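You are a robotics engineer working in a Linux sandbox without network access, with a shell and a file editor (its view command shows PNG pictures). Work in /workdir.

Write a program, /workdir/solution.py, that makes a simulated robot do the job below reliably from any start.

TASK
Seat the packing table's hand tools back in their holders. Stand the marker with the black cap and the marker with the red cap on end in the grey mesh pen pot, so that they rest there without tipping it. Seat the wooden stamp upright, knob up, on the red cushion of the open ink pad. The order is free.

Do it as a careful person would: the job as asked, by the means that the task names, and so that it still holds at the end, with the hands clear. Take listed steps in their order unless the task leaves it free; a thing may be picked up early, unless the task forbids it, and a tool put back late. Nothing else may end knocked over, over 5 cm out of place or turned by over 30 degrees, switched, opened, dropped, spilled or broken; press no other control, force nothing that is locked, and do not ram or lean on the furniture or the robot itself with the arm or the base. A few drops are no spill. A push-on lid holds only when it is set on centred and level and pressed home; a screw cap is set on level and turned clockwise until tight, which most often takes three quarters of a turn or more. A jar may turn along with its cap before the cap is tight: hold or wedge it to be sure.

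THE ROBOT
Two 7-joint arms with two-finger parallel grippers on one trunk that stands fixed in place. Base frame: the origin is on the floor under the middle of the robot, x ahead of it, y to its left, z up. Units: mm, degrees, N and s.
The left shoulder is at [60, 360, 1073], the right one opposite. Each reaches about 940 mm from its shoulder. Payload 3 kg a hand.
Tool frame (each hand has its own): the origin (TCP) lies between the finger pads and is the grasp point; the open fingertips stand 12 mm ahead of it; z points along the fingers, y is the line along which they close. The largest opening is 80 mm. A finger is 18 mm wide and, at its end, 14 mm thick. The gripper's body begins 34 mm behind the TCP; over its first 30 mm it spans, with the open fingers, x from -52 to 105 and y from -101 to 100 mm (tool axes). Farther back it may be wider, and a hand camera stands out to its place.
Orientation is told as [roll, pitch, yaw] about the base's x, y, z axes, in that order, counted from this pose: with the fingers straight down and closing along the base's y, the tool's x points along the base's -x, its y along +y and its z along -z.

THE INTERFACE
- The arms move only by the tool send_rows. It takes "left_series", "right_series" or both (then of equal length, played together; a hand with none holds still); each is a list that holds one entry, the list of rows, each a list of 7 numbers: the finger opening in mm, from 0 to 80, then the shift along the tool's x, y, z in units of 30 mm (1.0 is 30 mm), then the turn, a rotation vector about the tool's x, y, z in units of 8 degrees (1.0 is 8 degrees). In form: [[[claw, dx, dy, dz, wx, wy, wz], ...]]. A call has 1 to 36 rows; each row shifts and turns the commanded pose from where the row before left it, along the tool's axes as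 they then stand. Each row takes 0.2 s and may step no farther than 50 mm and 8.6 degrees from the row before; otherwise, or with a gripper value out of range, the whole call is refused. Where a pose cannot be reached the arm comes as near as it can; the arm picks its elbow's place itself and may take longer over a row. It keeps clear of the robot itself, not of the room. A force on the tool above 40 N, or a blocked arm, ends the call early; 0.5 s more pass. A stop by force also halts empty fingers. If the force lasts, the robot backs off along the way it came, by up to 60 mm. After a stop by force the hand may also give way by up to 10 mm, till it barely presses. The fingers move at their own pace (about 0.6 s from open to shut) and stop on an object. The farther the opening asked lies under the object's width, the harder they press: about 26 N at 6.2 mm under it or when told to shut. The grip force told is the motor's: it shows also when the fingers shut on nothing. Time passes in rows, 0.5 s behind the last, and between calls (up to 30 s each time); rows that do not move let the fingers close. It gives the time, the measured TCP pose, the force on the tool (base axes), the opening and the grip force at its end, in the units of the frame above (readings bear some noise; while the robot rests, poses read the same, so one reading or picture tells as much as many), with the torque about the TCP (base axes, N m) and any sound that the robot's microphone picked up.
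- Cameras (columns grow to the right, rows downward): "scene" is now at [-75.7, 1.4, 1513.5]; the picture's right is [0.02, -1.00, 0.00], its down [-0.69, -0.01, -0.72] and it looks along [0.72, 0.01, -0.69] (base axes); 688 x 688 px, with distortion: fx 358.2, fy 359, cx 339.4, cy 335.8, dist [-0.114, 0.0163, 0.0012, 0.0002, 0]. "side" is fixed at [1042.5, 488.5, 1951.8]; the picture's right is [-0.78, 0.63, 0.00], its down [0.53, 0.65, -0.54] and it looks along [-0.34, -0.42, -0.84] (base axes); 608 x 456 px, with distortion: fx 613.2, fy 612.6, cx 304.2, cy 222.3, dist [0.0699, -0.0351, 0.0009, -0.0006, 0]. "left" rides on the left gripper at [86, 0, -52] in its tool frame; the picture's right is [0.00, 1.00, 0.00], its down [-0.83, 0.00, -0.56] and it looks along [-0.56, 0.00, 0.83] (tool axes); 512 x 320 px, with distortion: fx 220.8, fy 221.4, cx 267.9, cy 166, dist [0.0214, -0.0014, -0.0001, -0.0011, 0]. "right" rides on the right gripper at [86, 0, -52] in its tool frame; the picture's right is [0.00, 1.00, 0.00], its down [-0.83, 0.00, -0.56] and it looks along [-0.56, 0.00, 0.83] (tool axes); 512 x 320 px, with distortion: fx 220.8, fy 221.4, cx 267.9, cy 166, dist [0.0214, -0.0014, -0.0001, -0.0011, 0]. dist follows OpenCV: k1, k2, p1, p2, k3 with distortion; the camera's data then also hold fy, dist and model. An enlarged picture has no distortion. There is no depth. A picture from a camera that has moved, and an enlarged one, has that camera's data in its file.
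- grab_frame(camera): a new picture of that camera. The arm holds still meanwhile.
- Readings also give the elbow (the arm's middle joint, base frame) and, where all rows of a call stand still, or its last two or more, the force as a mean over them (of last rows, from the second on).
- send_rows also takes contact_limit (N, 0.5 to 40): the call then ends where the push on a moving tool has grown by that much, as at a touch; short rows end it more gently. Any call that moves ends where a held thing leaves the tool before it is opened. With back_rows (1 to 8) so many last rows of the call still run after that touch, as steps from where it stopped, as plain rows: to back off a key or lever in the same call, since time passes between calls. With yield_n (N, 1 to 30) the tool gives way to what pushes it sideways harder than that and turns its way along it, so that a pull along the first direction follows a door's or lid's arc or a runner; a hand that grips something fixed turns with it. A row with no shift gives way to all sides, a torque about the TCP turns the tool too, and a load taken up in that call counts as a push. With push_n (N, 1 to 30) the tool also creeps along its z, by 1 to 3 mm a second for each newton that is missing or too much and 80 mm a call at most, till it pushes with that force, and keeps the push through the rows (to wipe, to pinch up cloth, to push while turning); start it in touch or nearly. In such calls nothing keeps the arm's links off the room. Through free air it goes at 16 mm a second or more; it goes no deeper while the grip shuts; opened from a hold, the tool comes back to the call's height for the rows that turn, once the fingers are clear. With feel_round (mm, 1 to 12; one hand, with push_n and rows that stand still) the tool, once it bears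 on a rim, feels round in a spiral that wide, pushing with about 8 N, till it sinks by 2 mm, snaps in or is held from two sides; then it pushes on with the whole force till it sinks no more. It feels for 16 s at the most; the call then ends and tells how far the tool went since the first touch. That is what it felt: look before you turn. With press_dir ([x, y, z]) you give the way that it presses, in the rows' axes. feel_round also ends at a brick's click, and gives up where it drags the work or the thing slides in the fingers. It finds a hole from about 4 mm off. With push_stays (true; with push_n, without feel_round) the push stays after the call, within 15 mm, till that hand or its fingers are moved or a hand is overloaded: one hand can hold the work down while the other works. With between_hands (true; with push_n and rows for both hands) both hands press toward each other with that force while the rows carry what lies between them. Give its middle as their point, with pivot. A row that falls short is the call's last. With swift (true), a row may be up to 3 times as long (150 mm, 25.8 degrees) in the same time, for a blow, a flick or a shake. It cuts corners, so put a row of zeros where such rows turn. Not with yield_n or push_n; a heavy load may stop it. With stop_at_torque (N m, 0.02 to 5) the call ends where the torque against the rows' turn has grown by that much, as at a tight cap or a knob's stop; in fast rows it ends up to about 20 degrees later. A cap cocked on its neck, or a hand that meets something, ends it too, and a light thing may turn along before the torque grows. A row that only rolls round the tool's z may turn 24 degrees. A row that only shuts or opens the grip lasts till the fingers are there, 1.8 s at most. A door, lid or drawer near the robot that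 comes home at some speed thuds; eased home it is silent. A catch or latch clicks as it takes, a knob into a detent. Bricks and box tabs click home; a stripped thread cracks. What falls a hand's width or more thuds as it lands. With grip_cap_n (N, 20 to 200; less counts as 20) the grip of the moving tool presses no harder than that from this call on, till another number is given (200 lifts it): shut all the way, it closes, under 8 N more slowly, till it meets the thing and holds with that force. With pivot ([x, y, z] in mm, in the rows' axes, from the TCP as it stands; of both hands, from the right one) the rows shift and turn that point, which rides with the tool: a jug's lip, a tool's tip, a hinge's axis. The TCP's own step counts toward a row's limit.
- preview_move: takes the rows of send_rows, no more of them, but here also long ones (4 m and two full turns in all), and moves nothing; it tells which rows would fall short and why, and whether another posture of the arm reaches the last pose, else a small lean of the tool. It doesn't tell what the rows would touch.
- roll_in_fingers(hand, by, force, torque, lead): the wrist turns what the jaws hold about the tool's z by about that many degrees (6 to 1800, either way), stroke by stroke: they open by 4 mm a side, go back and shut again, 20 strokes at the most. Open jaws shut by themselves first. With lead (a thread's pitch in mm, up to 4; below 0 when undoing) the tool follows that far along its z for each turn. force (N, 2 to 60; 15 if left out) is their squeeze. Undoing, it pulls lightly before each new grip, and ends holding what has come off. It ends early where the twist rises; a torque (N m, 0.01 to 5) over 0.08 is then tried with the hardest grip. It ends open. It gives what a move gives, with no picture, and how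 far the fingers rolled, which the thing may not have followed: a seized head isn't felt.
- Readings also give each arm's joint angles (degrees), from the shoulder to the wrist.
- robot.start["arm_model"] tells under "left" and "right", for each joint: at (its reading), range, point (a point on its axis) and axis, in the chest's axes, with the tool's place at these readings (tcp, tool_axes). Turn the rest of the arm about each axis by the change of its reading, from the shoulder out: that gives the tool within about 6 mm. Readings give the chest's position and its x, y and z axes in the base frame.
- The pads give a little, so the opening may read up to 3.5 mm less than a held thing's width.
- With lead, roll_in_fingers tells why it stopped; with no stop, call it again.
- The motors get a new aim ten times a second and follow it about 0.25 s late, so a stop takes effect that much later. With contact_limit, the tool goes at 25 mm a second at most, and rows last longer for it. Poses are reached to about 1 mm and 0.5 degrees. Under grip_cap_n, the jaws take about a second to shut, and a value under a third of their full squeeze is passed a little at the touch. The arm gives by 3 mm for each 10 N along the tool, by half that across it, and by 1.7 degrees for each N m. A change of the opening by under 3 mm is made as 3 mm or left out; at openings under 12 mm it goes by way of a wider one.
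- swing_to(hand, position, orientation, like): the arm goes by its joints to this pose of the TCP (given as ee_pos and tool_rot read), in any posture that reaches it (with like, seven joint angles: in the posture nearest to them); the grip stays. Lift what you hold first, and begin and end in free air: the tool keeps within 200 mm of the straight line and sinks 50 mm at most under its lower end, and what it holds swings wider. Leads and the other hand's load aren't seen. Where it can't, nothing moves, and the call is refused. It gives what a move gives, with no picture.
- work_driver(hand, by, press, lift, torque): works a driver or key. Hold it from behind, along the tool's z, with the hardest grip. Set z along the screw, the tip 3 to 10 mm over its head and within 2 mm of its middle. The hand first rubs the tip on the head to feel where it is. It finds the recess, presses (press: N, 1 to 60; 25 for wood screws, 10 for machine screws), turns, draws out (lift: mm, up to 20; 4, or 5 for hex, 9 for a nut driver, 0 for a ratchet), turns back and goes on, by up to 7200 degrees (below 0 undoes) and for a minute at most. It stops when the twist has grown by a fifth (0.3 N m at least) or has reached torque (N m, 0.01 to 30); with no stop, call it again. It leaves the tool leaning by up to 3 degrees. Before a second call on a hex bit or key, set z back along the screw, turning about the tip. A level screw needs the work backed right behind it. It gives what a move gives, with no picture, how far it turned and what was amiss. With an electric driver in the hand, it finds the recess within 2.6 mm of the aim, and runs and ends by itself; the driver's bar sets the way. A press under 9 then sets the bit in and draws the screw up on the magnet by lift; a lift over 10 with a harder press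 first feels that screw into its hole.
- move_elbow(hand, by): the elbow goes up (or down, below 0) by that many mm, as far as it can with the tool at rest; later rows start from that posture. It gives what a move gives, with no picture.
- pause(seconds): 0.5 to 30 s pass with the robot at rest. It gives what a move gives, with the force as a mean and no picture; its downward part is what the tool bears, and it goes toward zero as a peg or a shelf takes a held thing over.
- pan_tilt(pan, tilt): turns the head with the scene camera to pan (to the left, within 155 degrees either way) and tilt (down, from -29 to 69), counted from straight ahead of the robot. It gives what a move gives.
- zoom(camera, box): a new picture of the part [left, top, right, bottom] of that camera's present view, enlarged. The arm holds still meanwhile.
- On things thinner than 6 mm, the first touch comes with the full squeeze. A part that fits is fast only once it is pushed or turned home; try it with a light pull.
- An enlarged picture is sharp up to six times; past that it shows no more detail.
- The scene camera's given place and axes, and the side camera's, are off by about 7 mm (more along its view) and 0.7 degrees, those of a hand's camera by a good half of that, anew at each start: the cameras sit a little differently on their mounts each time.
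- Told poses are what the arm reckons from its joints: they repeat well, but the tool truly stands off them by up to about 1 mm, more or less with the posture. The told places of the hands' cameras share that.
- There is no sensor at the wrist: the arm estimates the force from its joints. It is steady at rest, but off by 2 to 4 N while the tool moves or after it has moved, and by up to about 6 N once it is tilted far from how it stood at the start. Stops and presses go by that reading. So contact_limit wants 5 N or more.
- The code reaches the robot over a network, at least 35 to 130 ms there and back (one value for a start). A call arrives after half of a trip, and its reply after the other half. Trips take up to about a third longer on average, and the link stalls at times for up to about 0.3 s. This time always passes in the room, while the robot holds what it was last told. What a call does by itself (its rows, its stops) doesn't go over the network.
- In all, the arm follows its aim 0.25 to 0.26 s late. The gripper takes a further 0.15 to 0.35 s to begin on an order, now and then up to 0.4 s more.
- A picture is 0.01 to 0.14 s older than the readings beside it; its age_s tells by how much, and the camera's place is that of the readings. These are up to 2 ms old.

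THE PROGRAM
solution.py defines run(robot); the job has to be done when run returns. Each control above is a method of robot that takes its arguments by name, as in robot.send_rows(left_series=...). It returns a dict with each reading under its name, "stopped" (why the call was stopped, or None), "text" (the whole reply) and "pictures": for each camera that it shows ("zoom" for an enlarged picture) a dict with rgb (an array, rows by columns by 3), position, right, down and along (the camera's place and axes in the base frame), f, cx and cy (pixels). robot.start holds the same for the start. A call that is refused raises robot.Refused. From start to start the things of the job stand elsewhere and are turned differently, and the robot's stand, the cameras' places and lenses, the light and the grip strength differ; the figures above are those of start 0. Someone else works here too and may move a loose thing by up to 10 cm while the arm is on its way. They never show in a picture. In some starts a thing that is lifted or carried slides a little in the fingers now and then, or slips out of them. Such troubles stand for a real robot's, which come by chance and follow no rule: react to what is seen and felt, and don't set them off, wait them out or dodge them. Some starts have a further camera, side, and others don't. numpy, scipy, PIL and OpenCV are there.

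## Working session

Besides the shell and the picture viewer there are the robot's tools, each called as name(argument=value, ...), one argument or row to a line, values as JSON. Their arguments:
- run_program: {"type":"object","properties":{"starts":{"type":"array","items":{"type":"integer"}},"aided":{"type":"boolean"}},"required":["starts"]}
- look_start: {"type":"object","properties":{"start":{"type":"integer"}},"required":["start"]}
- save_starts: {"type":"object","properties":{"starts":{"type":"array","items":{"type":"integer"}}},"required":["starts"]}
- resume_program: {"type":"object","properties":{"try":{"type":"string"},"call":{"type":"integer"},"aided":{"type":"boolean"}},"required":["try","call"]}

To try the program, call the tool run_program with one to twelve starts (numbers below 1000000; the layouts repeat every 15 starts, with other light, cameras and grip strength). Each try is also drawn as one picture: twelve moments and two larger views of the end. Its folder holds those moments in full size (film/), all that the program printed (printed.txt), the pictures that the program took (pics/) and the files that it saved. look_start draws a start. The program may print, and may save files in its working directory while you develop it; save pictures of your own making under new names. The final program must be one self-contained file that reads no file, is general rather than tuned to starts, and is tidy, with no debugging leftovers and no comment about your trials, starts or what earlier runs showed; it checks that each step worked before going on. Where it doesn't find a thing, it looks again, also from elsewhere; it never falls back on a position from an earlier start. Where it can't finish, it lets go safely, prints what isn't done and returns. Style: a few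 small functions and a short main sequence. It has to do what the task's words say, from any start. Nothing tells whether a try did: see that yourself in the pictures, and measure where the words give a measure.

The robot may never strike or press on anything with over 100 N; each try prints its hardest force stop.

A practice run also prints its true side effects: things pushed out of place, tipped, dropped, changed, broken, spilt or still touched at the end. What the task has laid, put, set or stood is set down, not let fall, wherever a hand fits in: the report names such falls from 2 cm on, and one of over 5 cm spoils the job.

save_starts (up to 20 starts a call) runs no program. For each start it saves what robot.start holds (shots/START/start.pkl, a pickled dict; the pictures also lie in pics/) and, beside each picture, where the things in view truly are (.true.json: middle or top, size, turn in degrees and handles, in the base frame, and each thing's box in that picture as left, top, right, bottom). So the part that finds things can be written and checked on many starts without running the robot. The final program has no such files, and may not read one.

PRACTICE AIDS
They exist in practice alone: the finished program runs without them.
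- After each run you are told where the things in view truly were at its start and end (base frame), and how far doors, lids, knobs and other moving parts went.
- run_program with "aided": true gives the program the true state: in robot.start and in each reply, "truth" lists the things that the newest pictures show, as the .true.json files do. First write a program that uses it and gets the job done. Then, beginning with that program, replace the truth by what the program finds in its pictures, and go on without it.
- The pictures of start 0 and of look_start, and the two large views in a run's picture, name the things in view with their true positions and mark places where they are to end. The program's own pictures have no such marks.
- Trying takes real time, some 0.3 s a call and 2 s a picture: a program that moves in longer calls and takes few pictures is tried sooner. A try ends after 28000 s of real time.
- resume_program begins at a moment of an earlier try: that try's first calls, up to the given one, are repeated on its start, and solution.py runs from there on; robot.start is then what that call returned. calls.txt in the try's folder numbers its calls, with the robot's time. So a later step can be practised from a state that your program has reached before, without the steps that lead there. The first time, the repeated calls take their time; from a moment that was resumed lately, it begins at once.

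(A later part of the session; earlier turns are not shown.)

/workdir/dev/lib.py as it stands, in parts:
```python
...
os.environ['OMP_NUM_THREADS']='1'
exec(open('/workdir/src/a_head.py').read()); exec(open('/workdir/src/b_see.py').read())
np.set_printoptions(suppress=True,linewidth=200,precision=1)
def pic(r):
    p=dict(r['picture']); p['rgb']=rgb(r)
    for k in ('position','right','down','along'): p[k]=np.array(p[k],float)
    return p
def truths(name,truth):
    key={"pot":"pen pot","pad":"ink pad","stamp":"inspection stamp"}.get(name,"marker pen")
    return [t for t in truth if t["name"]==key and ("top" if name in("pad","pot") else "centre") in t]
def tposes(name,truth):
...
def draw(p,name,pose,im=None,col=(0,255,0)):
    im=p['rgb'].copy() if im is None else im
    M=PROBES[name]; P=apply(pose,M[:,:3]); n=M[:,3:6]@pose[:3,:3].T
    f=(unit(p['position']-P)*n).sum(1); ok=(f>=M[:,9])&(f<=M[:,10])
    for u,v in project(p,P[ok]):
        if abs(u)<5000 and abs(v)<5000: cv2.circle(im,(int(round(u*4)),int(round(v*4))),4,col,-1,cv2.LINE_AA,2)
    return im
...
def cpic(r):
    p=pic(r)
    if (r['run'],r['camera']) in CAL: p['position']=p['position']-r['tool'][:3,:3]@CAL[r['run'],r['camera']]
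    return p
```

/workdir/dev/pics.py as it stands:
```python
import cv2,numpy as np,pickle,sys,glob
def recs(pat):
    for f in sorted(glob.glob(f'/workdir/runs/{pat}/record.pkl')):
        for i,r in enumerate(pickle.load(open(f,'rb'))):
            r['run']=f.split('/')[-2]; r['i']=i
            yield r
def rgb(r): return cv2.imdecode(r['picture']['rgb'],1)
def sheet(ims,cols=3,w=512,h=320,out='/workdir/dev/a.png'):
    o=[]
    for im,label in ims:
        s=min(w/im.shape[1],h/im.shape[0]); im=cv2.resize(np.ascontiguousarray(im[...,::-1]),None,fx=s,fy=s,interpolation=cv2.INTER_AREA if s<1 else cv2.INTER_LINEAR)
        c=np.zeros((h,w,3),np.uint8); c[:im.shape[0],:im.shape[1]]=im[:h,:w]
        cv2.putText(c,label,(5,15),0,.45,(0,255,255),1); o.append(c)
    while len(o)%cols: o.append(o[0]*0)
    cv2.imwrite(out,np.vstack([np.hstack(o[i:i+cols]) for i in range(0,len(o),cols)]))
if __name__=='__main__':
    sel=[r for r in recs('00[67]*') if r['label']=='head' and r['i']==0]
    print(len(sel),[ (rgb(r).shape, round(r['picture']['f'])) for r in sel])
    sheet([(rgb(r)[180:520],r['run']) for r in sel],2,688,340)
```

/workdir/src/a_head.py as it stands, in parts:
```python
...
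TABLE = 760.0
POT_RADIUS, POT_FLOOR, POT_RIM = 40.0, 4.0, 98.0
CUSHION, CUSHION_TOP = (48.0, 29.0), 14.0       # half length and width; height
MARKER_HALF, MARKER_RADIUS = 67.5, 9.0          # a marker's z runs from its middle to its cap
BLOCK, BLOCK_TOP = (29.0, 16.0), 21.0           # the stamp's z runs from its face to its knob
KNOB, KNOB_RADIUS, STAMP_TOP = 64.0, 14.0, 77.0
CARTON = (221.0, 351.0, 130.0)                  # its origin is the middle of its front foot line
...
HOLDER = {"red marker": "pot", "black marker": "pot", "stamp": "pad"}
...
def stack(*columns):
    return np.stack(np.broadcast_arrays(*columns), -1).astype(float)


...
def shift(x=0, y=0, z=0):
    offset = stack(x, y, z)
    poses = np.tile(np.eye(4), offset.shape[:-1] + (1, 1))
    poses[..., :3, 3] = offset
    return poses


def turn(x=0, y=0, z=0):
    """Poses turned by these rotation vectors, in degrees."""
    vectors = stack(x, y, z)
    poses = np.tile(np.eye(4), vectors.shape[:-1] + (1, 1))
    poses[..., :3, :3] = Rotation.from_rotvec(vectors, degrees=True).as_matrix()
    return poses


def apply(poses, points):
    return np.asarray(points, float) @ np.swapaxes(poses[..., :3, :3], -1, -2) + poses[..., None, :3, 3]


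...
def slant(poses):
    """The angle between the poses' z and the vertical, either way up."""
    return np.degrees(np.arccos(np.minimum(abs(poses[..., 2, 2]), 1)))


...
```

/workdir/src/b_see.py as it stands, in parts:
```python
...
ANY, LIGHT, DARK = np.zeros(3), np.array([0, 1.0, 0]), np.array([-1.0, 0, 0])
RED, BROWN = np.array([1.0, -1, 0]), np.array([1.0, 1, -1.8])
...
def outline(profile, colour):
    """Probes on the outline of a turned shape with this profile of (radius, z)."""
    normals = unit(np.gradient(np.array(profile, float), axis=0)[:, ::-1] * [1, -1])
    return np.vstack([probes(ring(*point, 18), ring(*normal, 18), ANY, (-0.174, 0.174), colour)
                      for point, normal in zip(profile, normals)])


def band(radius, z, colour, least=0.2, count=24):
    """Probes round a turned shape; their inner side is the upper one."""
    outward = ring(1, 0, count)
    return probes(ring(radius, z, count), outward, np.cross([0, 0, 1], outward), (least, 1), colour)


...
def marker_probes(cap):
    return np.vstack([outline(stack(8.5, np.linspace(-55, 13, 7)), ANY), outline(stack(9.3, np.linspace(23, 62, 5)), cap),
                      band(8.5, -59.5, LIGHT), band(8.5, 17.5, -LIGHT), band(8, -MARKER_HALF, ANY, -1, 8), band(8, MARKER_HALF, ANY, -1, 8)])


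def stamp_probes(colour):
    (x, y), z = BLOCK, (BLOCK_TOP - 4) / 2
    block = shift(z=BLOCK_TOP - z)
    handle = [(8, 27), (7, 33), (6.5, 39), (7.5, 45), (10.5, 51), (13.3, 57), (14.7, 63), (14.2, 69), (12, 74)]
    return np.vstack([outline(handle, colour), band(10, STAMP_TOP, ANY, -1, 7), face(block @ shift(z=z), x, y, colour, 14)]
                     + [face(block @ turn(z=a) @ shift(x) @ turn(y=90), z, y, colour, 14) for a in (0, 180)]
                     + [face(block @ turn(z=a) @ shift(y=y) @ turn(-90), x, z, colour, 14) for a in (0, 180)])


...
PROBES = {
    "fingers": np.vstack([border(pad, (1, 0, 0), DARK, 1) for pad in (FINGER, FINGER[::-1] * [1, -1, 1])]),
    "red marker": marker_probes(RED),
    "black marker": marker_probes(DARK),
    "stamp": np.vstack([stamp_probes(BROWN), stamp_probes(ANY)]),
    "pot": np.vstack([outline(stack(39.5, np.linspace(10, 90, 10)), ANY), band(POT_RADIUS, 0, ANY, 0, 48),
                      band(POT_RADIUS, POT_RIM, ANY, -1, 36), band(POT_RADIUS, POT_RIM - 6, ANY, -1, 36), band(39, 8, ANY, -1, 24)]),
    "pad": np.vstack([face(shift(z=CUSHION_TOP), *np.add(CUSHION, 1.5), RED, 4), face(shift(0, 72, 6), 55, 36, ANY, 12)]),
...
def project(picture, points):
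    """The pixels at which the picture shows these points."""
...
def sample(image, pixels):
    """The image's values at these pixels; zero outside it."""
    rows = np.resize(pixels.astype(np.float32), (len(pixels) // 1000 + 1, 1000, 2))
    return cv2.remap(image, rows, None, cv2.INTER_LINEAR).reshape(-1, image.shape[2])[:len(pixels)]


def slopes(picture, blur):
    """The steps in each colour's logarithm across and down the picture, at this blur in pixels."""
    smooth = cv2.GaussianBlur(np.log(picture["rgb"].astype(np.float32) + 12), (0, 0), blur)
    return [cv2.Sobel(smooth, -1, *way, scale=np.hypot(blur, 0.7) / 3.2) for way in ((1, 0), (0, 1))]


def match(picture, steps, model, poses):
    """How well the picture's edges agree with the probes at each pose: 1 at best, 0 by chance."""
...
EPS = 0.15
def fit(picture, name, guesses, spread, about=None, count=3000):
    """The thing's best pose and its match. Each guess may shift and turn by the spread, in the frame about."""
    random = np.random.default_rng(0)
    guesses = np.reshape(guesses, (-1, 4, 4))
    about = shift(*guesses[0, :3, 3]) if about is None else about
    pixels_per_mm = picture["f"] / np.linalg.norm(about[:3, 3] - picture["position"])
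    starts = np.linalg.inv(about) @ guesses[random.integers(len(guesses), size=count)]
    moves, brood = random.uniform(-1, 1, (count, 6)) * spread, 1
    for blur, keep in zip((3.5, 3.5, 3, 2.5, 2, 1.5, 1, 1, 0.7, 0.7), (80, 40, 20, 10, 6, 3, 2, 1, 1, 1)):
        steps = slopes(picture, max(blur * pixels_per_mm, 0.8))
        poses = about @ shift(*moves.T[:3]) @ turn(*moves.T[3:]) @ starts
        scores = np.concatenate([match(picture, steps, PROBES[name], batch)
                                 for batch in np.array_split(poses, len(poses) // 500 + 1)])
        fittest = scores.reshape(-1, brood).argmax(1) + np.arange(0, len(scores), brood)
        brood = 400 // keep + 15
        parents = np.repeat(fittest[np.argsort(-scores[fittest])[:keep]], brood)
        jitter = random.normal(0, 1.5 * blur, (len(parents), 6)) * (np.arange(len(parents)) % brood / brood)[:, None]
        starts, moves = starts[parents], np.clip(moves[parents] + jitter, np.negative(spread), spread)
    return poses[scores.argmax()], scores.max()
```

```bash
cd /workdir && python3 - <<'EOF'
s=open('src/b_see.py').read()
s=s.replace('''outline(stack(8.5, np.linspace(-55, 13, 7)), ANY)''','''outline(stack(8.3, np.linspace(-55, 13, 7)), ANY)''').replace('band(8.5, -59.5, LIGHT), band(8.5, 17.5, -LIGHT)','band(8.3, -60, LIGHT), band(8.3, 18, -LIGHT)').replace('band(8, MARKER_HALF, ANY','band(7, MARKER_HALF, ANY')
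s=s.replace('(BLOCK_TOP - 4) / 2','(BLOCK_TOP - 5.5) / 2').replace('[(8, 27), (7, 33), (6.5, 39), (7.5, 45), (10.5, 51), (13.3, 57), (14.7, 63), (14.2, 69), (12, 74)]','[(7.6, 27), (6.4, 33), (6.2, 39), (7.2, 45), (9.4, 51), (12.5, 57), (14.3, 63), (14.2, 69), (11.6, 74)]').replace('band(10, STAMP_TOP,','band(10.5, STAMP_TOP,')
s=s.replace('band(POT_RADIUS, POT_RIM - 6, ANY, -1, 36), band(39, 8, ANY, -1, 24)','band(POT_RADIUS, POT_RIM - 4, ANY, -1, 36), band(41, 8, ANY, -1, 24)')
open('src/b_see.py','w').write(s)
s=open('src/a_head.py').read()
s=s.replace('BLOCK, BLOCK_TOP = (29.0, 16.0), 21.0 ','BLOCK, BLOCK_TOP = (28.7, 16.0), 20.6 ').replace('64.0, 14.0, 77.0','64.0, 14.3, 75.5')
open('src/a_head.py','w').write(s)
EOF
cd dev && cat > t4.py <<'EOF'
from lib import *
from multiprocessing import Pool
kind=sys.argv[1]; SP=eval(sys.argv[2])
S=[r for r in recs(sys.argv[3] if len(sys.argv)>3 else '00[67]*') if r['label']=='held' and kind in r['name']]
def one(r):
    rng=np.random.default_rng(r['i']); p=cpic(r); n=r['name']; T=r['tool']
    G=sorted(tposes(n,r['truth']),key=lambda g:np.linalg.norm(g[:3,3]-T[:3,3]))
    if not G: return
    if n=='stamp' and truths(n,r['truth'])[0]['tilt']>2: return
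    G=[g for g in G if np.linalg.norm(g[:3,3]-G[0][:3,3])<1]
    g=min(G,key=lambda g:np.linalg.norm((np.linalg.inv(g)@T)[:2,3]))
    h=np.linalg.inv(T)@g; loc=np.linalg.inv(h)[:3,3]
    if np.linalg.norm(loc[:2])>15: return
    about=T@shift(*apply(h,[[0,0,loc[2]]])[0])@turn(y=np.degrees(np.arctan2(h[0,2],h[2,2])))
    guess=about@shift(*rng.uniform(-1,1,3)*[1.5,1,6])@turn(y=rng.uniform(-15,15))@np.linalg.inv(about)@g
    pose,s=fit(p,n,guess,SP,about)
    foot=[[0,0,0 if n=='stamp' else -67*np.sign(loc[2])]]
    e=(apply(pose,foot)-apply(g,foot))[0]@T[:3,:3]; ang=np.degrees(np.arccos(min(1,pose[:3,2]@g[:3,2])))
    return f"{r['run'][4:]} {r['i']:3d} {n[:5]} {r['camera'][0]} s={s:.2f} foot={e} a={ang:.1f} loc={loc} pitch={np.degrees(np.arctan2(h[0,2],h[2,2])):.0f}",draw(p,n,pose),s,np.linalg.norm(e),ang
with Pool(2) as P: out=[o for o in P.map(one,S) if o]
out.sort(key=lambda o:-o[3])
for o in out[:int(os.environ.get('N',12))]: print(o[0])
print(len(out),'foot',np.percentile([o[3] for o in out],[50,75,90,100]),'ang',np.percentile([o[4] for o in out],[50,75,90,100]),'s',np.percentile([o[2]*100 for o in out],[0,10,50]))
sheet([(o[1],o[0][:56]) for o in out[:9]])
EOF
export OMP_NUM_THREADS=1; python3 t4.py stamp "(4,2,6,5,30,10)"; python3 t4.py marker "(3,2,15,4,30,0)"
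```

```text
start8  17 stamp r s=0.46 foot=[ 14.1  -0.4 -11.6] a=21.6 loc=[-0.5  0.5 63. ] pitch=-150
start4  20 stamp l s=0.40 foot=[-6.5  2.5  8.3] a=8.6 loc=[ 0.7 -0.4 63.7] pitch=-149
start7  17 stamp r s=0.43 foot=[ 8.1 -0.3 -1.4] a=10.6 loc=[-0.1  0.3 63.2] pitch=-138
start0  58 stamp r s=0.45 foot=[-3.6 -2.5  3. ] a=3.2 loc=[-0.1 -0.2 63.7] pitch=-138
start8  30 stamp l s=0.54 foot=[-2.2 -0.   2.8] a=0.5 loc=[-0.4 -0.2 62.8] pitch=-165
start3  17 stamp r s=0.26 foot=[-1.7 -0.7  3. ] a=1.7 loc=[ 0.   0.6 63.1] pitch=-138
start8  33 stamp l s=0.56 foot=[-2.7  1.   1.9] a=1.8 loc=[ 0.2 -0.3 63.7] pitch=-165
start4  17 stamp l s=0.52 foot=[-1.   0.2  2.8] a=2.2 loc=[-0.3  0.4 63.3] pitch=-150
start6  20 stamp r s=0.52 foot=[ 2.4 -1.4  1.1] a=2.6 loc=[ 0.4  0.4 63.5] pitch=-150
start8  19 stamp r s=0.58 foot=[-2.8 -0.2  0.3] a=0.8 loc=[-0.2  0.3 64.3] pitch=-150
start1  30 stamp l s=0.59 foot=[ 2.5  0.9 -0.5] a=5.2 loc=[-0.2  1.1 63.2] pitch=-165
start7  20 stamp r s=0.54 foot=[-1.   0.7  2.1] a=1.3 loc=[ 0.3  0.6 63.4] pitch=-138
21 foot [ 2.7  3.5  8.2 18.2] ang [ 2.2  3.4  8.6 21.6] s [26.  39.7 52.4]
start6  41 black r s=0.36 foot=[48.3  8.4 73.1] a=40.0 loc=[ -1.9   1.3 -50. ] pitch=-88
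start0  29 red m r s=0.37 foot=[-65.7  -5.1  41.1] a=37.1 loc=[-1.5 -7.8 48.8] pitch=-125
start4 104 red m r s=0.44 foot=[-63.2  -6.5  39. ] a=38.3 loc=[-2.7  5.7 50. ] pitch=-135
start3  41 black l s=0.29 foot=[-15.4   2.6 -67.8] a=34.5 loc=[-3.6  0.2 49.8] pitch=-90
start8  76 red m r s=0.28 foot=[-53.9   2.2  16.2] a=23.4 loc=[-5.1  4.2 50.7] pitch=-135
start3  42 black l s=0.47 foot=[-25.7  -1.8  44.1] a=22.5 loc=[-2. -0. 49.] pitch=-92
start5  48 black r s=0.37 foot=[-33.3   1.   35. ] a=24.2 loc=[ -7.    0.5 -48.6] pitch=45
start8  46 black l s=0.34 foot=[ 5.6 -7.  46. ] a=28.2 loc=[-2.7  0.5 26.2] pitch=91
start8  45 black l s=0.34 foot=[15.7 -7.3 40.8] a=29.0 loc=[-3.6  0.5 25.7] pitch=91
start6  42 black r s=0.40 foot=[ 4.2 -0.3 28.9] a=12.2 loc=[ -2.7   2.6 -50. ] pitch=-89
start5  32 black l s=0.52 foot=[ 7.7  0.7 20.3] a=13.9 loc=[-4.1  1.7  0.9] pitch=94
start3  43 black l s=0.28 foot=[-8.7  6.  13.1] a=7.1 loc=[-1.6 -0.  49.6] pitch=-94
53 foot [ 3.3 15.3 50.5 88. ] ang [ 1.8  5.5 27.4 40. ] s [27.9 33.9 62.2]
```

View /workdir/dev/a.png

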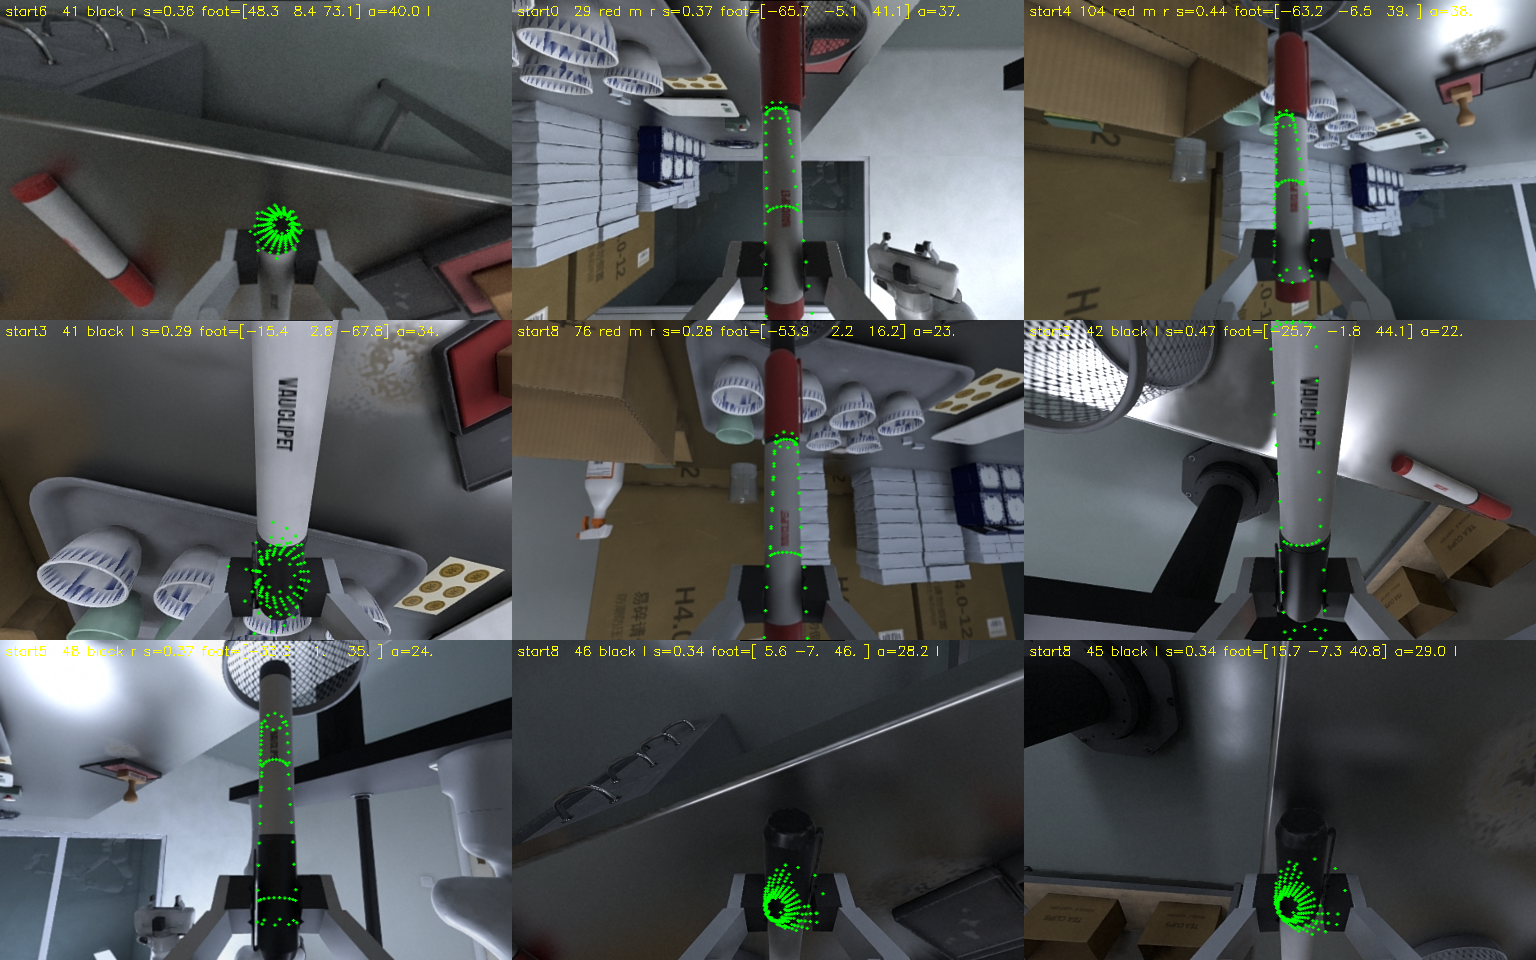

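```bash
cd /workdir && python3 - <<'EOF'
s=open('src/b_see.py').read()
s=s.replace('about=None, count=3000):','about=None, count=3000, pull=0.0):')
s=s.replace('''len(poses) // 500 + 1)])
''','''len(poses) // 500 + 1)])
        scores -= pull * np.linalg.norm(moves, axis=1)
''')
open('src/b_see.py','w').write(s)
s=open('dev/t4.py').read()
s=s.replace('''    g=min(G,key=lambda g:np.linalg.norm((np.linalg.inv(g)@T)[:2,3]))
''','''    if n!='stamp': G=[g@turn(a) for g in G for a in (0,180)]
    g=max(G,key=lambda g:match(p,slopes(p,4),PROBES[n],g[None])[0])
''').replace('''    about=T@''','''    if n!='stamp' and abs(h[2,2])<.4: return
    about=T@''').replace('''turn(y=rng.uniform(-15,15))''','''turn(y=rng.choice([-1,1])*float(sys.argv[4]))''').replace('[1.5,1,6]','[1.5,1,3]').replace('SP,about)','SP,about,pull=float(sys.argv[5]))')
open('dev/t4.py','w').write(s)
EOF
cd dev; export OMP_NUM_THREADS=1 N=3; for pull in 0 0.004; do for sl in 0 15; do echo pull $pull slide $sl; python3 t4.py stamp "(4,2,6,5,30,10)" '00[67]*' $sl $pull; python3 t4.py marker "(3,2,15,4,30,0)" '00[67]*' $sl $pull; done; done
```

```text
pull 0 slide 0
start8  17 stamp r s=0.46 foot=[ 14.1  -0.2 -11.5] a=21.4 loc=[-0.5  0.5 63. ] pitch=-150
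start3  17 stamp r s=0.22 foot=[10.5 -1.1 -9.6] a=14.2 loc=[ 0.   0.6 63.1] pitch=-138
start4  20 stamp l s=0.40 foot=[-6.2  2.6  8.1] a=7.3 loc=[ 0.7 -0.4 63.7] pitch=-149
21 foot [ 2.8  4.2 10.5 18.2] ang [ 1.6  4.4  8.8 21.4] s [21.9 39.5 53.6]
start7  35 black r s=0.46 foot=[-45.9  -2.3  26.1] a=28.7 loc=[-4.5  5.6 48.9] pitch=-135
start0  28 red m r s=0.68 foot=[-5.5 -0.2  8.1] a=4.6 loc=[ -7.8   1.2 -48. ] pitch=56
start6  56 black r s=0.64 foot=[-3.7 -1.5  3.6] a=2.5 loc=[  7.2   2.2 -50.2] pitch=45
39 foot [ 2.9  4.2  5.1 52.9] ang [ 1.   1.8  2.3 28.7] s [46.5 60.6 68.3]
pull 0 slide 15
start3  17 stamp r s=0.30 foot=[ 21.3 -11.  -36.7] a=44.5 loc=[ 0.   0.6 63.1] pitch=-138
start8  17 stamp r s=0.46 foot=[ 15.   -0.8 -12.6] a=22.5 loc=[-0.5  0.5 63. ] pitch=-150
start4  20 stamp l s=0.40 foot=[-6.4  2.9  8. ] a=7.8 loc=[ 0.7 -0.4 63.7] pitch=-149
21 foot [ 3.1  4.4 10.7 43.8] ang [ 1.4  3.2 10.5 44.5] s [30.3 39.8 54.3]
start7  35 black r s=0.48 foot=[-60.5  -5.6  31.6] a=36.0 loc=[-4.5  5.6 48.9] pitch=-135
start5  46 black r s=0.43 foot=[-45.7   0.7  28.7] a=27.8 loc=[-7.2 -0.4 48.4] pitch=-135
start0  28 red m r s=0.68 foot=[-5.5 -0.1  8.8] a=5.2 loc=[ -7.8   1.2 -48. ] pitch=56
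39 foot [ 3.   4.1  4.8 68.5] ang [ 0.9  1.6  2.  36. ] s [42.6 60.4 68. ]
pull 0.004 slide 0
start0  58 stamp r s=0.42 foot=[-3.7 -2.4  3.1] a=3.2 loc=[-0.1 -0.2 63.7] pitch=-138
start2  17 stamp r s=0.57 foot=[-3.4  0.1  3.4] a=0.6 loc=[ 0.3 -1.2 63.4] pitch=-180
start3  17 stamp r s=0.29 foot=[-2.5 -1.   3.5] a=2.2 loc=[ 0.   0.6 63.1] pitch=-138
21 foot [2.5 3.  4.4 5.4] ang [1.2 1.9 3.  3.7] s [29.  41.7 52.2]
start0  28 red m r s=0.66 foot=[-5.5 -0.   8.7] a=5.2 loc=[ -7.8   1.2 -48. ] pitch=56
start1  54 red m l s=0.76 foot=[-4.8  1.5  0.5] a=1.0 loc=[-6.8 -1.  50.4] pitch=-135
start6  56 black r s=0.62 foot=[-3.4 -1.5  3.4] a=2.6 loc=[  7.2   2.2 -50.2] pitch=45
39 foot [ 3.   3.8  4.6 10.3] ang [0.7 1.5 2.  5.2] s [52.2 60.2 66.5]
pull 0.004 slide 15
start8  17 stamp r s=0.42 foot=[ 14.1  -0.5 -11.7] a=21.4 loc=[-0.5  0.5 63. ] pitch=-150
start3  17 stamp r s=0.22 foot=[ 9.8 -0.1 -9.5] a=13.6 loc=[ 0.   0.6 63.1] pitch=-138
start7  17 stamp r s=0.40 foot=[ 8.6 -0.5 -2. ] a=10.6 loc=[-0.1  0.3 63.2] pitch=-138
21 foot [ 3.   5.   8.8 18.3] ang [ 2.8  5.4 11.7 21.4] s [22.3 35.9 48.1]
start5  48 black r s=0.48 foot=[-27.9   0.5  18.1] a=18.1 loc=[ 7.   0.5 48.6] pitch=-135
start0  43 black r s=0.65 foot=[-10.   -1.    8.2] a=6.5 loc=[ -7.1   1.7 -49.9] pitch=50
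start7  35 black r s=0.41 foot=[-9.1  2.2  5.8] a=6.8 loc=[-4.5  5.6 48.9] pitch=-135
39 foot [ 3.1  5.1 10.3 33.2] ang [ 1.5  2.7  5.6 18.1] s [41.1 54.  61.5]
```

```bash
cd /workdir/dev; cat ../src/b_see.py | sed -n 55,140p; export OMP_NUM_THREADS=1 N=6; python3 t4.py marker "(3,2,15,4,30,0)" '00[67]*' 15 0.002
```

```text
FINGER = stack([-9, -9, 9, 9, 9], [42, 48, 48, 48, 41], [-6, -6, -6, 9, 9])
PROBES = {
    "fingers": np.vstack([border(pad, (1, 0, 0), DARK, 1) for pad in (FINGER, FINGER[::-1] * [1, -1, 1])]),
    "red marker": marker_probes(RED),
    "black marker": marker_probes(DARK),
    "stamp": np.vstack([stamp_probes(BROWN), stamp_probes(ANY)]),
    "pot": np.vstack([outline(stack(39.5, np.linspace(10, 90, 10)), ANY), band(POT_RADIUS, 0, ANY, 0, 48),
                      band(POT_RADIUS, POT_RIM, ANY, -1, 36), band(POT_RADIUS, POT_RIM - 4, ANY, -1, 36), band(41, 8, ANY, -1, 24)]),
    "pad": np.vstack([face(shift(z=CUSHION_TOP), *np.add(CUSHION, 1.5), RED, 4), face(shift(0, 72, 6), 55, 36, ANY, 12)]),
    "carton": face(shift(z=CARTON[2] / 2) @ turn(y=-90), CARTON[2] / 2, CARTON[1] / 2, BROWN, 10),
}


# ---------------------------------------------------------------- fitting shapes to pictures

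def project(picture, points):
    """The pixels at which the picture shows these points."""
    seen = (points - picture["position"]) @ np.transpose([picture["right"], picture["down"], picture["along"]])
    flat = seen[..., :2] / np.maximum(seen[..., 2:], 1)
    k1, k2 = picture.get("dist", (0, 0))[:2]
    r2 = np.minimum((flat ** 2).sum(-1, keepdims=True), 3)
    return flat * (1 + k1 * r2 + k2 * r2 ** 2) * picture["f"] + [picture["cx"], picture["cy"]]


def sample(image, pixels):
    """The image's values at these pixels; zero outside it."""
    rows = np.resize(pixels.astype(np.float32), (len(pixels) // 1000 + 1, 1000, 2))
    return cv2.remap(image, rows, None, cv2.INTER_LINEAR).reshape(-1, image.shape[2])[:len(pixels)]


def slopes(picture, blur):
    """The steps in each colour's logarithm across and down the picture, at this blur in pixels."""
    smooth = cv2.GaussianBlur(np.log(picture["rgb"].astype(np.float32) + 12), (0, 0), blur)
    return [cv2.Sobel(smooth, -1, *way, scale=np.hypot(blur, 0.7) / 3.2) for way in ((1, 0), (0, 1))]


def match(picture, steps, model, poses):
    """How well the picture's edges agree with the probes at each pose: 1 at best, 0 by chance."""
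    points, normals, tangents, windows, colours = np.split(model, [3, 6, 9, 11], 1)
    places, turned = apply(poses, points), np.swapaxes(poses[:, :3, :3], 1, 2)
    sights = picture["position"] - places
    facing = dot(normals @ turned, sights) / np.sqrt(dot(sights, sights))
    which, probe = shown = np.nonzero((facing >= windows[:, 0]) & (facing <= windows[:, 1]))
    outward = np.cross((tangents @ turned)[shown], sights[shown]) + (normals * ~tangents.any(1)[:, None] @ turned)[shown]
    x, y = unit(outward @ np.transpose([picture["right"], picture["down"]])).T[..., None]
    pixels = project(picture, places[shown])
    right, down = (sample(step, pixels) for step in steps)
    across, along, colour = right * x + down * y, right * y - down * x, colours[probe]
    signed = colours.any(1)[probe]
    across = np.where(signed, -dot(across, colour), np.sqrt(dot(across, across) / 2))
    along = np.where(signed, dot(along, colour), np.sqrt(dot(along, along) / 2))
    agree = np.where(signed, across, across - along) / np.sqrt(across ** 2 + np.where(signed, 6, 1) * along ** 2 + EPS ** 2)
    return np.bincount(which, agree, len(poses)) / np.maximum(np.bincount(which, None, len(poses)), 1)


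EPS = 0.15
def fit(picture, name, guesses, spread, about=None, count=3000, pull=0.0):
    """The thing's best pose and its match. Each guess may shift and turn by the spread, in the frame about."""
    random = np.random.default_rng(0)
    guesses = np.reshape(guesses, (-1, 4, 4))
    about = shift(*guesses[0, :3, 3]) if about is None else about
    pixels_per_mm = picture["f"] / np.linalg.norm(about[:3, 3] - picture["position"])
    starts = np.linalg.inv(about) @ guesses[random.integers(len(guesses), size=count)]
    moves, brood = random.uniform(-1, 1, (count, 6)) * spread, 1
    for blur, keep in zip((3.5, 3.5, 3, 2.5, 2, 1.5, 1, 1, 0.7, 0.7), (80, 40, 20, 10, 6, 3, 2, 1, 1, 1)):
        steps = slopes(picture, max(blur * pixels_per_mm, 0.8))
        poses = about @ shift(*moves.T[:3]) @ turn(*moves.T[3:]) @ starts
        scores = np.concatenate([match(picture, steps, PROBES[name], batch)
                                 for batch in np.array_split(poses, len(poses) // 500 + 1)])
        scores -= pull * np.linalg.norm(moves, axis=1)
        fittest = scores.reshape(-1, brood).argmax(1) + np.arange(0, len(scores), brood)
        brood = 400 // keep + 15
        parents = np.repeat(fittest[np.argsort(-scores[fittest])[:keep]], brood)
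        jitter = random.normal(0, 1.5 * blur, (len(parents), 6)) * (np.arange(len(parents)) % brood / brood)[:, None]
        starts, moves = starts[parents], np.clip(moves[parents] + jitter, np.negative(spread), spread)
    return poses[scores.argmax()], scores.max()
start7  35 black r s=0.43 foot=[-46.5  -3.9  27.8] a=28.4 loc=[-4.5  5.6 48.9] pitch=-135
start0  28 red m r s=0.64 foot=[-5.4 -0.1  8.3] a=4.7 loc=[ -7.8   1.2 -48. ] pitch=56
start0  29 red m r s=0.62 foot=[ 1.7 -1.8 -6.2] a=3.8 loc=[  1.5  -7.8 -48.8] pitch=55
start0  46 black r s=0.73 foot=[-2.4  2.7  3.7] a=2.1 loc=[ -7.5   0.3 -52.9] pitch=47
start6  56 black r s=0.58 foot=[-3.6 -1.9  3.3] a=2.5 loc=[  7.2   2.2 -50.2] pitch=45
start1  54 red m l s=0.75 foot=[-4.8  1.7  0.1] a=0.5 loc=[-6.8 -1.  50.4] pitch=-135
39 foot [ 2.9  4.3  5.2 54.3] ang [ 1.1  1.5  2.2 28.4] s [42.8 57.7 65.3]
```

View /workdir/dev/a.png

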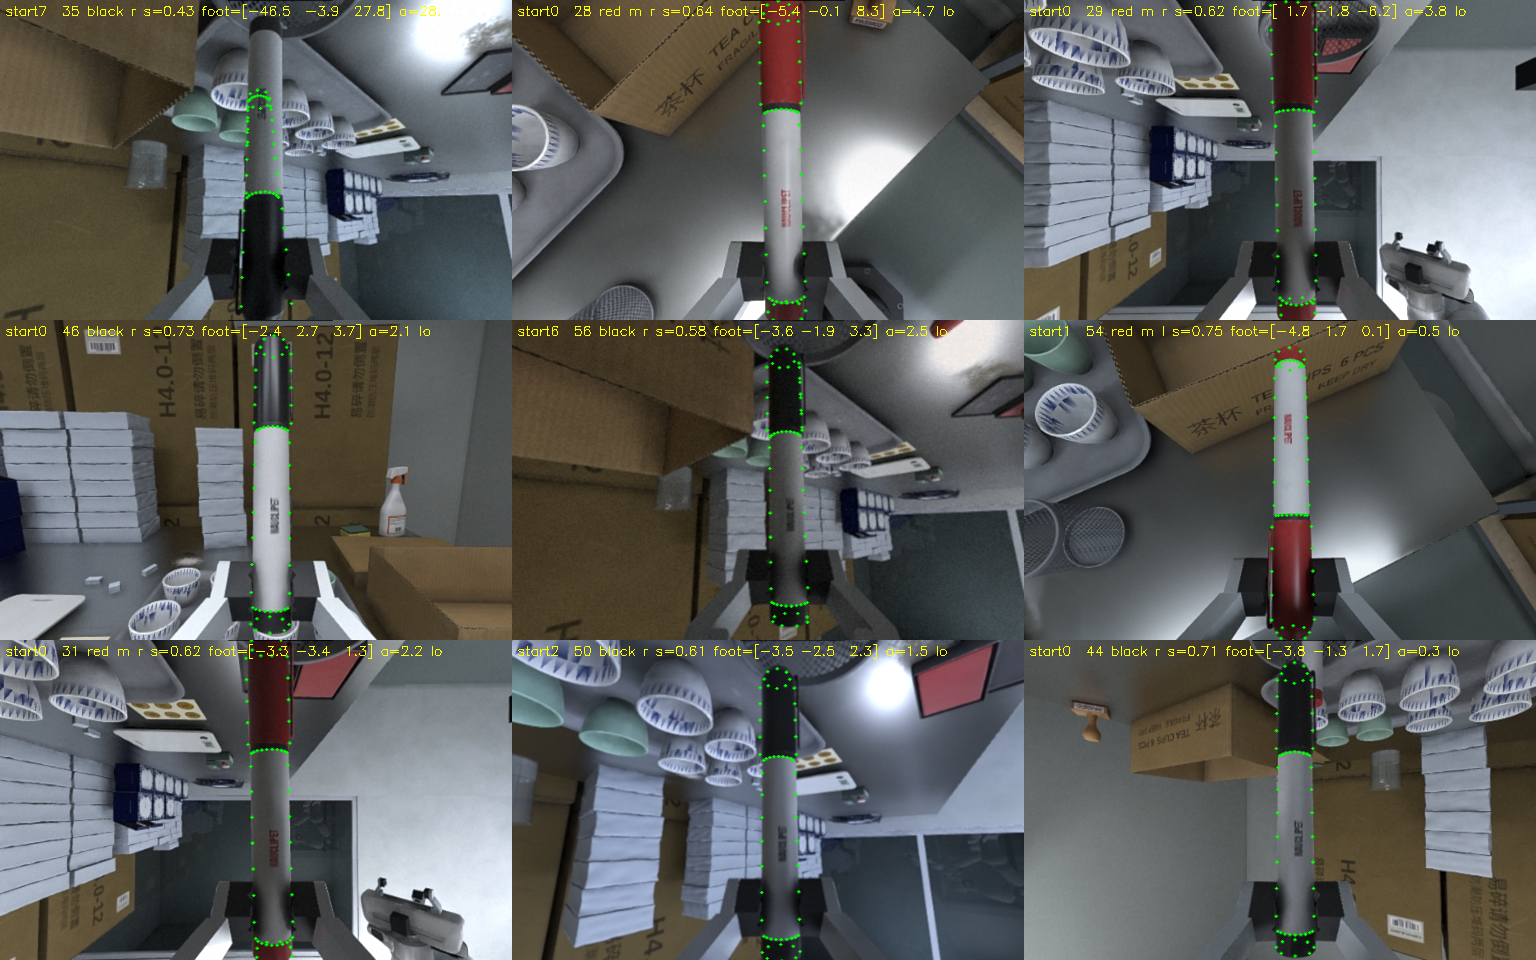

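```bash
cd /workdir && python3 - <<'EOF'
s=open('src/b_see.py').read()
a=s.index('EPS = 0.15')
s=s[:a].replace('EPS ** 2','0.02')+'''def fit(picture, name, guesses, spread, about=None, pull=0.0):
    """The thing's best pose near these guesses, and its match.

    A guess may shift and turn by the spread, about itself or in the frame about, at a cost of pull for each mm or degree.
    """
    random = np.random.default_rng(0)
    guesses = np.reshape(guesses, (-1, 4, 4))
    starts = np.resize(guesses, (max(len(guesses), 2000), 4, 4))
    frames = shift(*starts[:, :3, 3].T) if about is None else np.broadcast_to(about, starts.shape)
    starts = np.linalg.inv(frames) @ starts
    moves, brood = random.uniform(-1, 1, (len(starts), 6)) * spread, 1
    moves[:len(guesses)] = 0
    pixels_per_mm = min(picture["f"] / np.linalg.norm(guesses[0, :3, 3] - picture["position"]), 1.4)
    for blur, keep in zip((3.5, 3.5, 3, 2.5, 2, 1.5, 1, 1, 0.8, 0.8), (80, 50, 30, 16, 8, 4, 2, 1, 1, 1)):
        steps = slopes(picture, max(blur * pixels_per_mm, 0.8))
        poses = frames @ shift(*moves.T[:3]) @ turn(*moves.T[3:]) @ starts
        scores = np.concatenate([match(picture, steps, PROBES[name], batch)
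                                 for batch in np.array_split(poses, len(poses) // 300 + 1)])
        scores -= pull * np.linalg.norm(moves, axis=1)
        fittest = scores.reshape(-1, brood).argmax(1) + np.arange(0, len(scores), brood)
        brood = 200 // keep + 10
        parents = np.repeat(fittest[np.argsort(-scores[fittest])[:keep]], brood)
        jitter = random.normal(0, 1.5 * blur, (len(parents), 6)) * (np.arange(len(parents)) % brood / brood)[:, None]
        frames, starts, moves = frames[parents], starts[parents], np.clip(moves[parents] + jitter, np.negative(spread), spread)
    return poses[scores.argmax()], scores.max()


def on_table(name, world, count=200000):
    """Random poses in which the thing might rest on the table or on the pad."""
    random = np.random.default_rng(0)
    if name == "carton":
        return shift(*random.uniform((700, -520), (1050, -140), (count, 2)).T, TABLE)
    x, y, yaw = random.uniform((-320, -260, 0), (0, 760, 360), (count, 3)).T
    poses = world["carton"] @ shift(x, y) @ turn(z=yaw) @ np.resize(RESTS.get(name, np.eye(4)), (count, 4, 4))
    if name in HOLDER and "pad" in world:
        over_pad = (abs(apply(np.linalg.inv(world["pad"]), poses[:, :3, 3])[:, :2]) < PAD).all(1)
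        poses[over_pad, 2, 3] += CUSHION_TOP
    return poses


def likely(picture, name, poses, count=5000):
    """Those of the poses at which the picture shows the thing's colours best."""
    colours = np.log(picture["rgb"].astype(np.float32) + 12)
    colours = cv2.GaussianBlur(colours, (0, 0), 1.5) - cv2.GaussianBlur(colours, (0, 0), 15)
    hints = np.zeros(len(poses))
    for z, paint in PAINT.get(name, {}).items():
        hints += sample(colours, project(picture, poses[:, :3, 3] + z * poses[:, :3, 2])) @ paint
    return poses[np.argsort(-hints, kind="stable")[:count]]
'''
s=s.replace('''

# ---------------------------------------------------------------- fitting''','''PAINT = {       # colours along a thing's z
    "red marker": {-45: LIGHT, 5: LIGHT, 42: RED},
    "black marker": {-45: LIGHT, 5: LIGHT, 42: DARK},
    "stamp": {12: BROWN + LIGHT / 2, KNOB: BROWN + LIGHT / 2},
    "pad": {CUSHION_TOP: RED},
}
RESTS = {       # the ways in which a thing can rest
    "red marker": shift(z=MARKER_RADIUS) @ turn(y=90),
    "black marker": shift(z=MARKER_RADIUS) @ turn(y=90),
    "stamp": np.array([np.eye(4), shift(z=BLOCK[1]) @ turn(91), shift(z=34) @ turn(y=108)]),
}


# ---------------------------------------------------------------- fitting''')
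open('src/b_see.py','w').write(s)
s=open('src/a_head.py').read()
s=s.replace('MARKER_HALF, MARKER_RADIUS =','PAD = (55.0, 36.0)                              # half length and width; its lid lies beside it, along y\nMARKER_HALF, MARKER_RADIUS =')
open('src/a_head.py','w').write(s)
EOF
cd dev && cat > t5.py <<'EOF'
from lib import *
from multiprocessing import Pool
S=[];cnt={}
for r in recs(sys.argv[1]):
    if r['label']=='head':
        cnt[r['run']]=cnt.get(r['run'],0)+1
        if cnt[r['run']] in eval(sys.argv[2]): S.append(r)
def one(r):
    p=pic(r); world={}; im=p['rgb'].copy(); txt=f"{r['run']} {r['i']}"
    for n in ('carton','pad','pot','stamp','red marker','black marker'):
        t=time.time(); C=likely(p,n,on_table(n,world))
        pose,s=fit(p,n,C,(14,14,0,0,0,{'carton':2,'pot':0}.get(n,20))); t=time.time()-t
        far=C[np.linalg.norm(C[:,:2,3]-pose[:2,3],axis=1)>80]
        s2=fit(p,n,far,(14,14,0,0,0,20))[1] if len(far) else 0
        world[n]=pose; draw(p,n,pose,im)
        G=tposes(n,r['truth']); e=min((pose[:3,3]-g[:3,3] for g in G),key=np.linalg.norm) if G else pose[:3,3]
        txt+=f" | {n[:3]} {s:.2f}/{s2:.2f} {np.round(e[:2]).astype(int)}"+(f" sl{slant(pose):.0f}" if n=='stamp' else '')
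    return txt+f' t={t:.1f}',im
with Pool(2) as P: out=P.map(one,S)
for o in out: print(o[0])
sheet([(o[1][180:520],o[0][:14]) for o in out[:8]],2,688,340)
EOF
export OMP_NUM_THREADS=1 N=2;  python3 t4.py marker "(3,2,15,4,30,0)" '00[67]*' 15 0.003; time python3 t5.py '00[67]*' '(1,3)'
```

```text
start0  28 red m r s=0.61 foot=[-4.8 -0.   8. ] a=4.8 loc=[ -7.8   1.2 -48. ] pitch=56
start0  31 red m r s=0.62 foot=[-6.1 -3.2  5.8] a=4.5 loc=[ -1.4   7.7 -49.4] pitch=55
39 foot [2.9 4.1 4.8 9.3] ang [1.2 1.7 2.6 4.8] s [46.  57.2 62.6]
006_start0 0 | car 0.49/0.29 [156 -62] | pad 0.80/0.18 [12 35] | pot 0.66/0.36 [13 33] | sta 0.57/0.40 [15 28] sl0 | red 0.69/0.52 [17 29] | bla 0.66/0.44 [13 28] t=0.7
006_start0 34 | car 0.49/0.30 [ 263 -240] | pad 0.81/0.23 [11 35] | pot 0.57/0.32 [13 33] | sta 0.57/0.39 [15 28] sl0 | red 0.54/0.53 [10 27] | bla 0.66/0.35 [13 28] t=0.6
007_start1 0 | car 0.55/0.33 [ 208 -143] | pad 0.84/0.23 [ 7 -4] | pot 0.63/0.32 [ 9 -7] | sta 0.47/0.35 [-1 -9] sl0 | red 0.72/0.52 [ 1 -8] | bla 0.75/0.43 [ 4 -6] t=0.8
007_start1 36 | car 0.56/0.34 [ 208 -143] | pad 0.65/0.26 [ 7 -4] | pot 0.62/0.33 [ 9 -7] | sta 0.56/0.42 [ 6 -2] sl0 | red 0.72/0.53 [ 1 -8] | bla 0.76/0.44 [ 4 -6] t=0.6
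007_start2 0 | car 0.55/0.31 [179 -19] | pad 0.84/0.20 [12  1] | pot 0.61/0.35 [15  2] | sta 0.64/0.38 [16  3] sl0 | red 0.72/0.55 [15  1] | bla 0.66/0.43 [15  2] t=0.6
007_start2 31 | car 0.54/0.32 [176 -13] | pad 0.84/0.26 [14  1] | pot 0.62/0.35 [15  2] | sta 0.57/0.40 [18  3] sl89 | red 0.69/0.56 [17  0] | bla 0.66/0.47 [15  2] t=0.6
007_start3 0 | car 0.46/0.27 [237 -36] | pad 0.85/0.24 [-8 -5] | pot 0.77/0.31 [-9 -3] | sta 0.55/0.39 [-19   5] sl0 | red 0.70/0.61 [-10   1] | bla 0.71/0.53 [-8 -3] t=0.6
007_start3 32 | car 0.47/0.28 [238 -37] | pad 0.68/0.23 [-8 -6] | pot 0.77/0.31 [-9 -3] | sta 0.56/0.38 [-10  -6] sl0 | red 0.70/0.60 [-9  1] | bla 0.71/0.54 [-11  -3] t=0.6
007_start4 0 | car 0.45/0.31 [ 198 -161] | pad 0.88/0.21 [-19  16] | pot 0.73/0.32 [-15  11] | sta 0.58/0.36 [-18   8] sl0 | red 0.73/0.56 [-19  11] | bla 0.65/0.49 [-18  13] t=0.6
007_start4 38 | car 0.44/0.31 [  43 -136] | pad 0.73/0.24 [-16  17] | pot 0.61/0.31 [-14  11] | sta 0.55/0.38 [-18  16] sl0 | red 0.73/0.36 [-18  11] | bla 0.49/0.49 [-61   9] t=0.6
007_start5 0 | car 0.50/0.30 [146  57] | pad 0.89/0.29 [11 -1] | pot 0.76/0.39 [20  1] | sta 0.60/0.39 [17  2] sl0 | red 0.72/0.49 [18  1] | bla 0.70/0.46 [13  0] t=0.8
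007_start5 36 | car 0.50/0.29 [147  57] | pad 0.55/0.30 [12  0] | pot 0.76/0.39 [20  1] | sta 0.52/0.35 [10  0] sl0 | red 0.72/0.57 [18  0] | bla 0.70/0.47 [13  1] t=0.7
007_start6 0 | car 0.46/0.28 [ 160 -299] | pad 0.86/0.22 [-16  -5] | pot 0.72/0.31 [-13  -4] | sta 0.57/0.42 [-16  -3] sl0 | red 0.71/0.57 [-15  -4] | bla 0.70/0.46 [-16  -4] t=0.5
007_start6 31 | car 0.45/0.29 [ 162 -296] | pad 0.76/0.28 [-15  -6] | pot 0.72/0.31 [-13  -5] | sta 0.54/0.43 [-25 -10] sl89 | red 0.71/0.58 [-15  -4] | bla 0.70/0.45 [-16  -5] t=0.5
007_start7 0 | car 0.47/0.30 [ 231 -150] | pad 0.86/0.24 [5 8] | pot 0.70/0.32 [12  3] | sta 0.61/0.37 [4 0] sl0 | red 0.69/0.57 [5 3] | bla 0.70/0.49 [7 2] t=0.5
007_start7 38 | car 0.49/0.30 [  69 -188] | pad 0.51/0.26 [ 9 10] | pot 0.60/0.30 [12  3] | sta 0.54/0.39 [8 9] sl0 | red 0.70/0.34 [6 3] | bla 0.48/0.46 [-31 -18] t=0.5
007_start8 0 | car 0.52/0.33 [ 246 -179] | pad 0.82/0.20 [11 -2] | pot 0.63/0.37 [16 -9] | sta 0.56/0.44 [ 17 -18] sl0 | red 0.70/0.51 [ 12 -10] | bla 0.58/0.49 [ 9 -7] t=0.5
007_start8 36 | car 0.53/0.33 [ 245 -178] | pad 0.73/0.29 [ 9 -3] | pot 0.63/0.37 [15 -9] | sta 0.60/0.42 [10 -4] sl0 | red 0.71/0.51 [ 12 -10] | bla 0.59/0.50 [ 9 -8] t=0.5
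real	0m53.618s
user	1m42.110s
sys	0m2.364s
```

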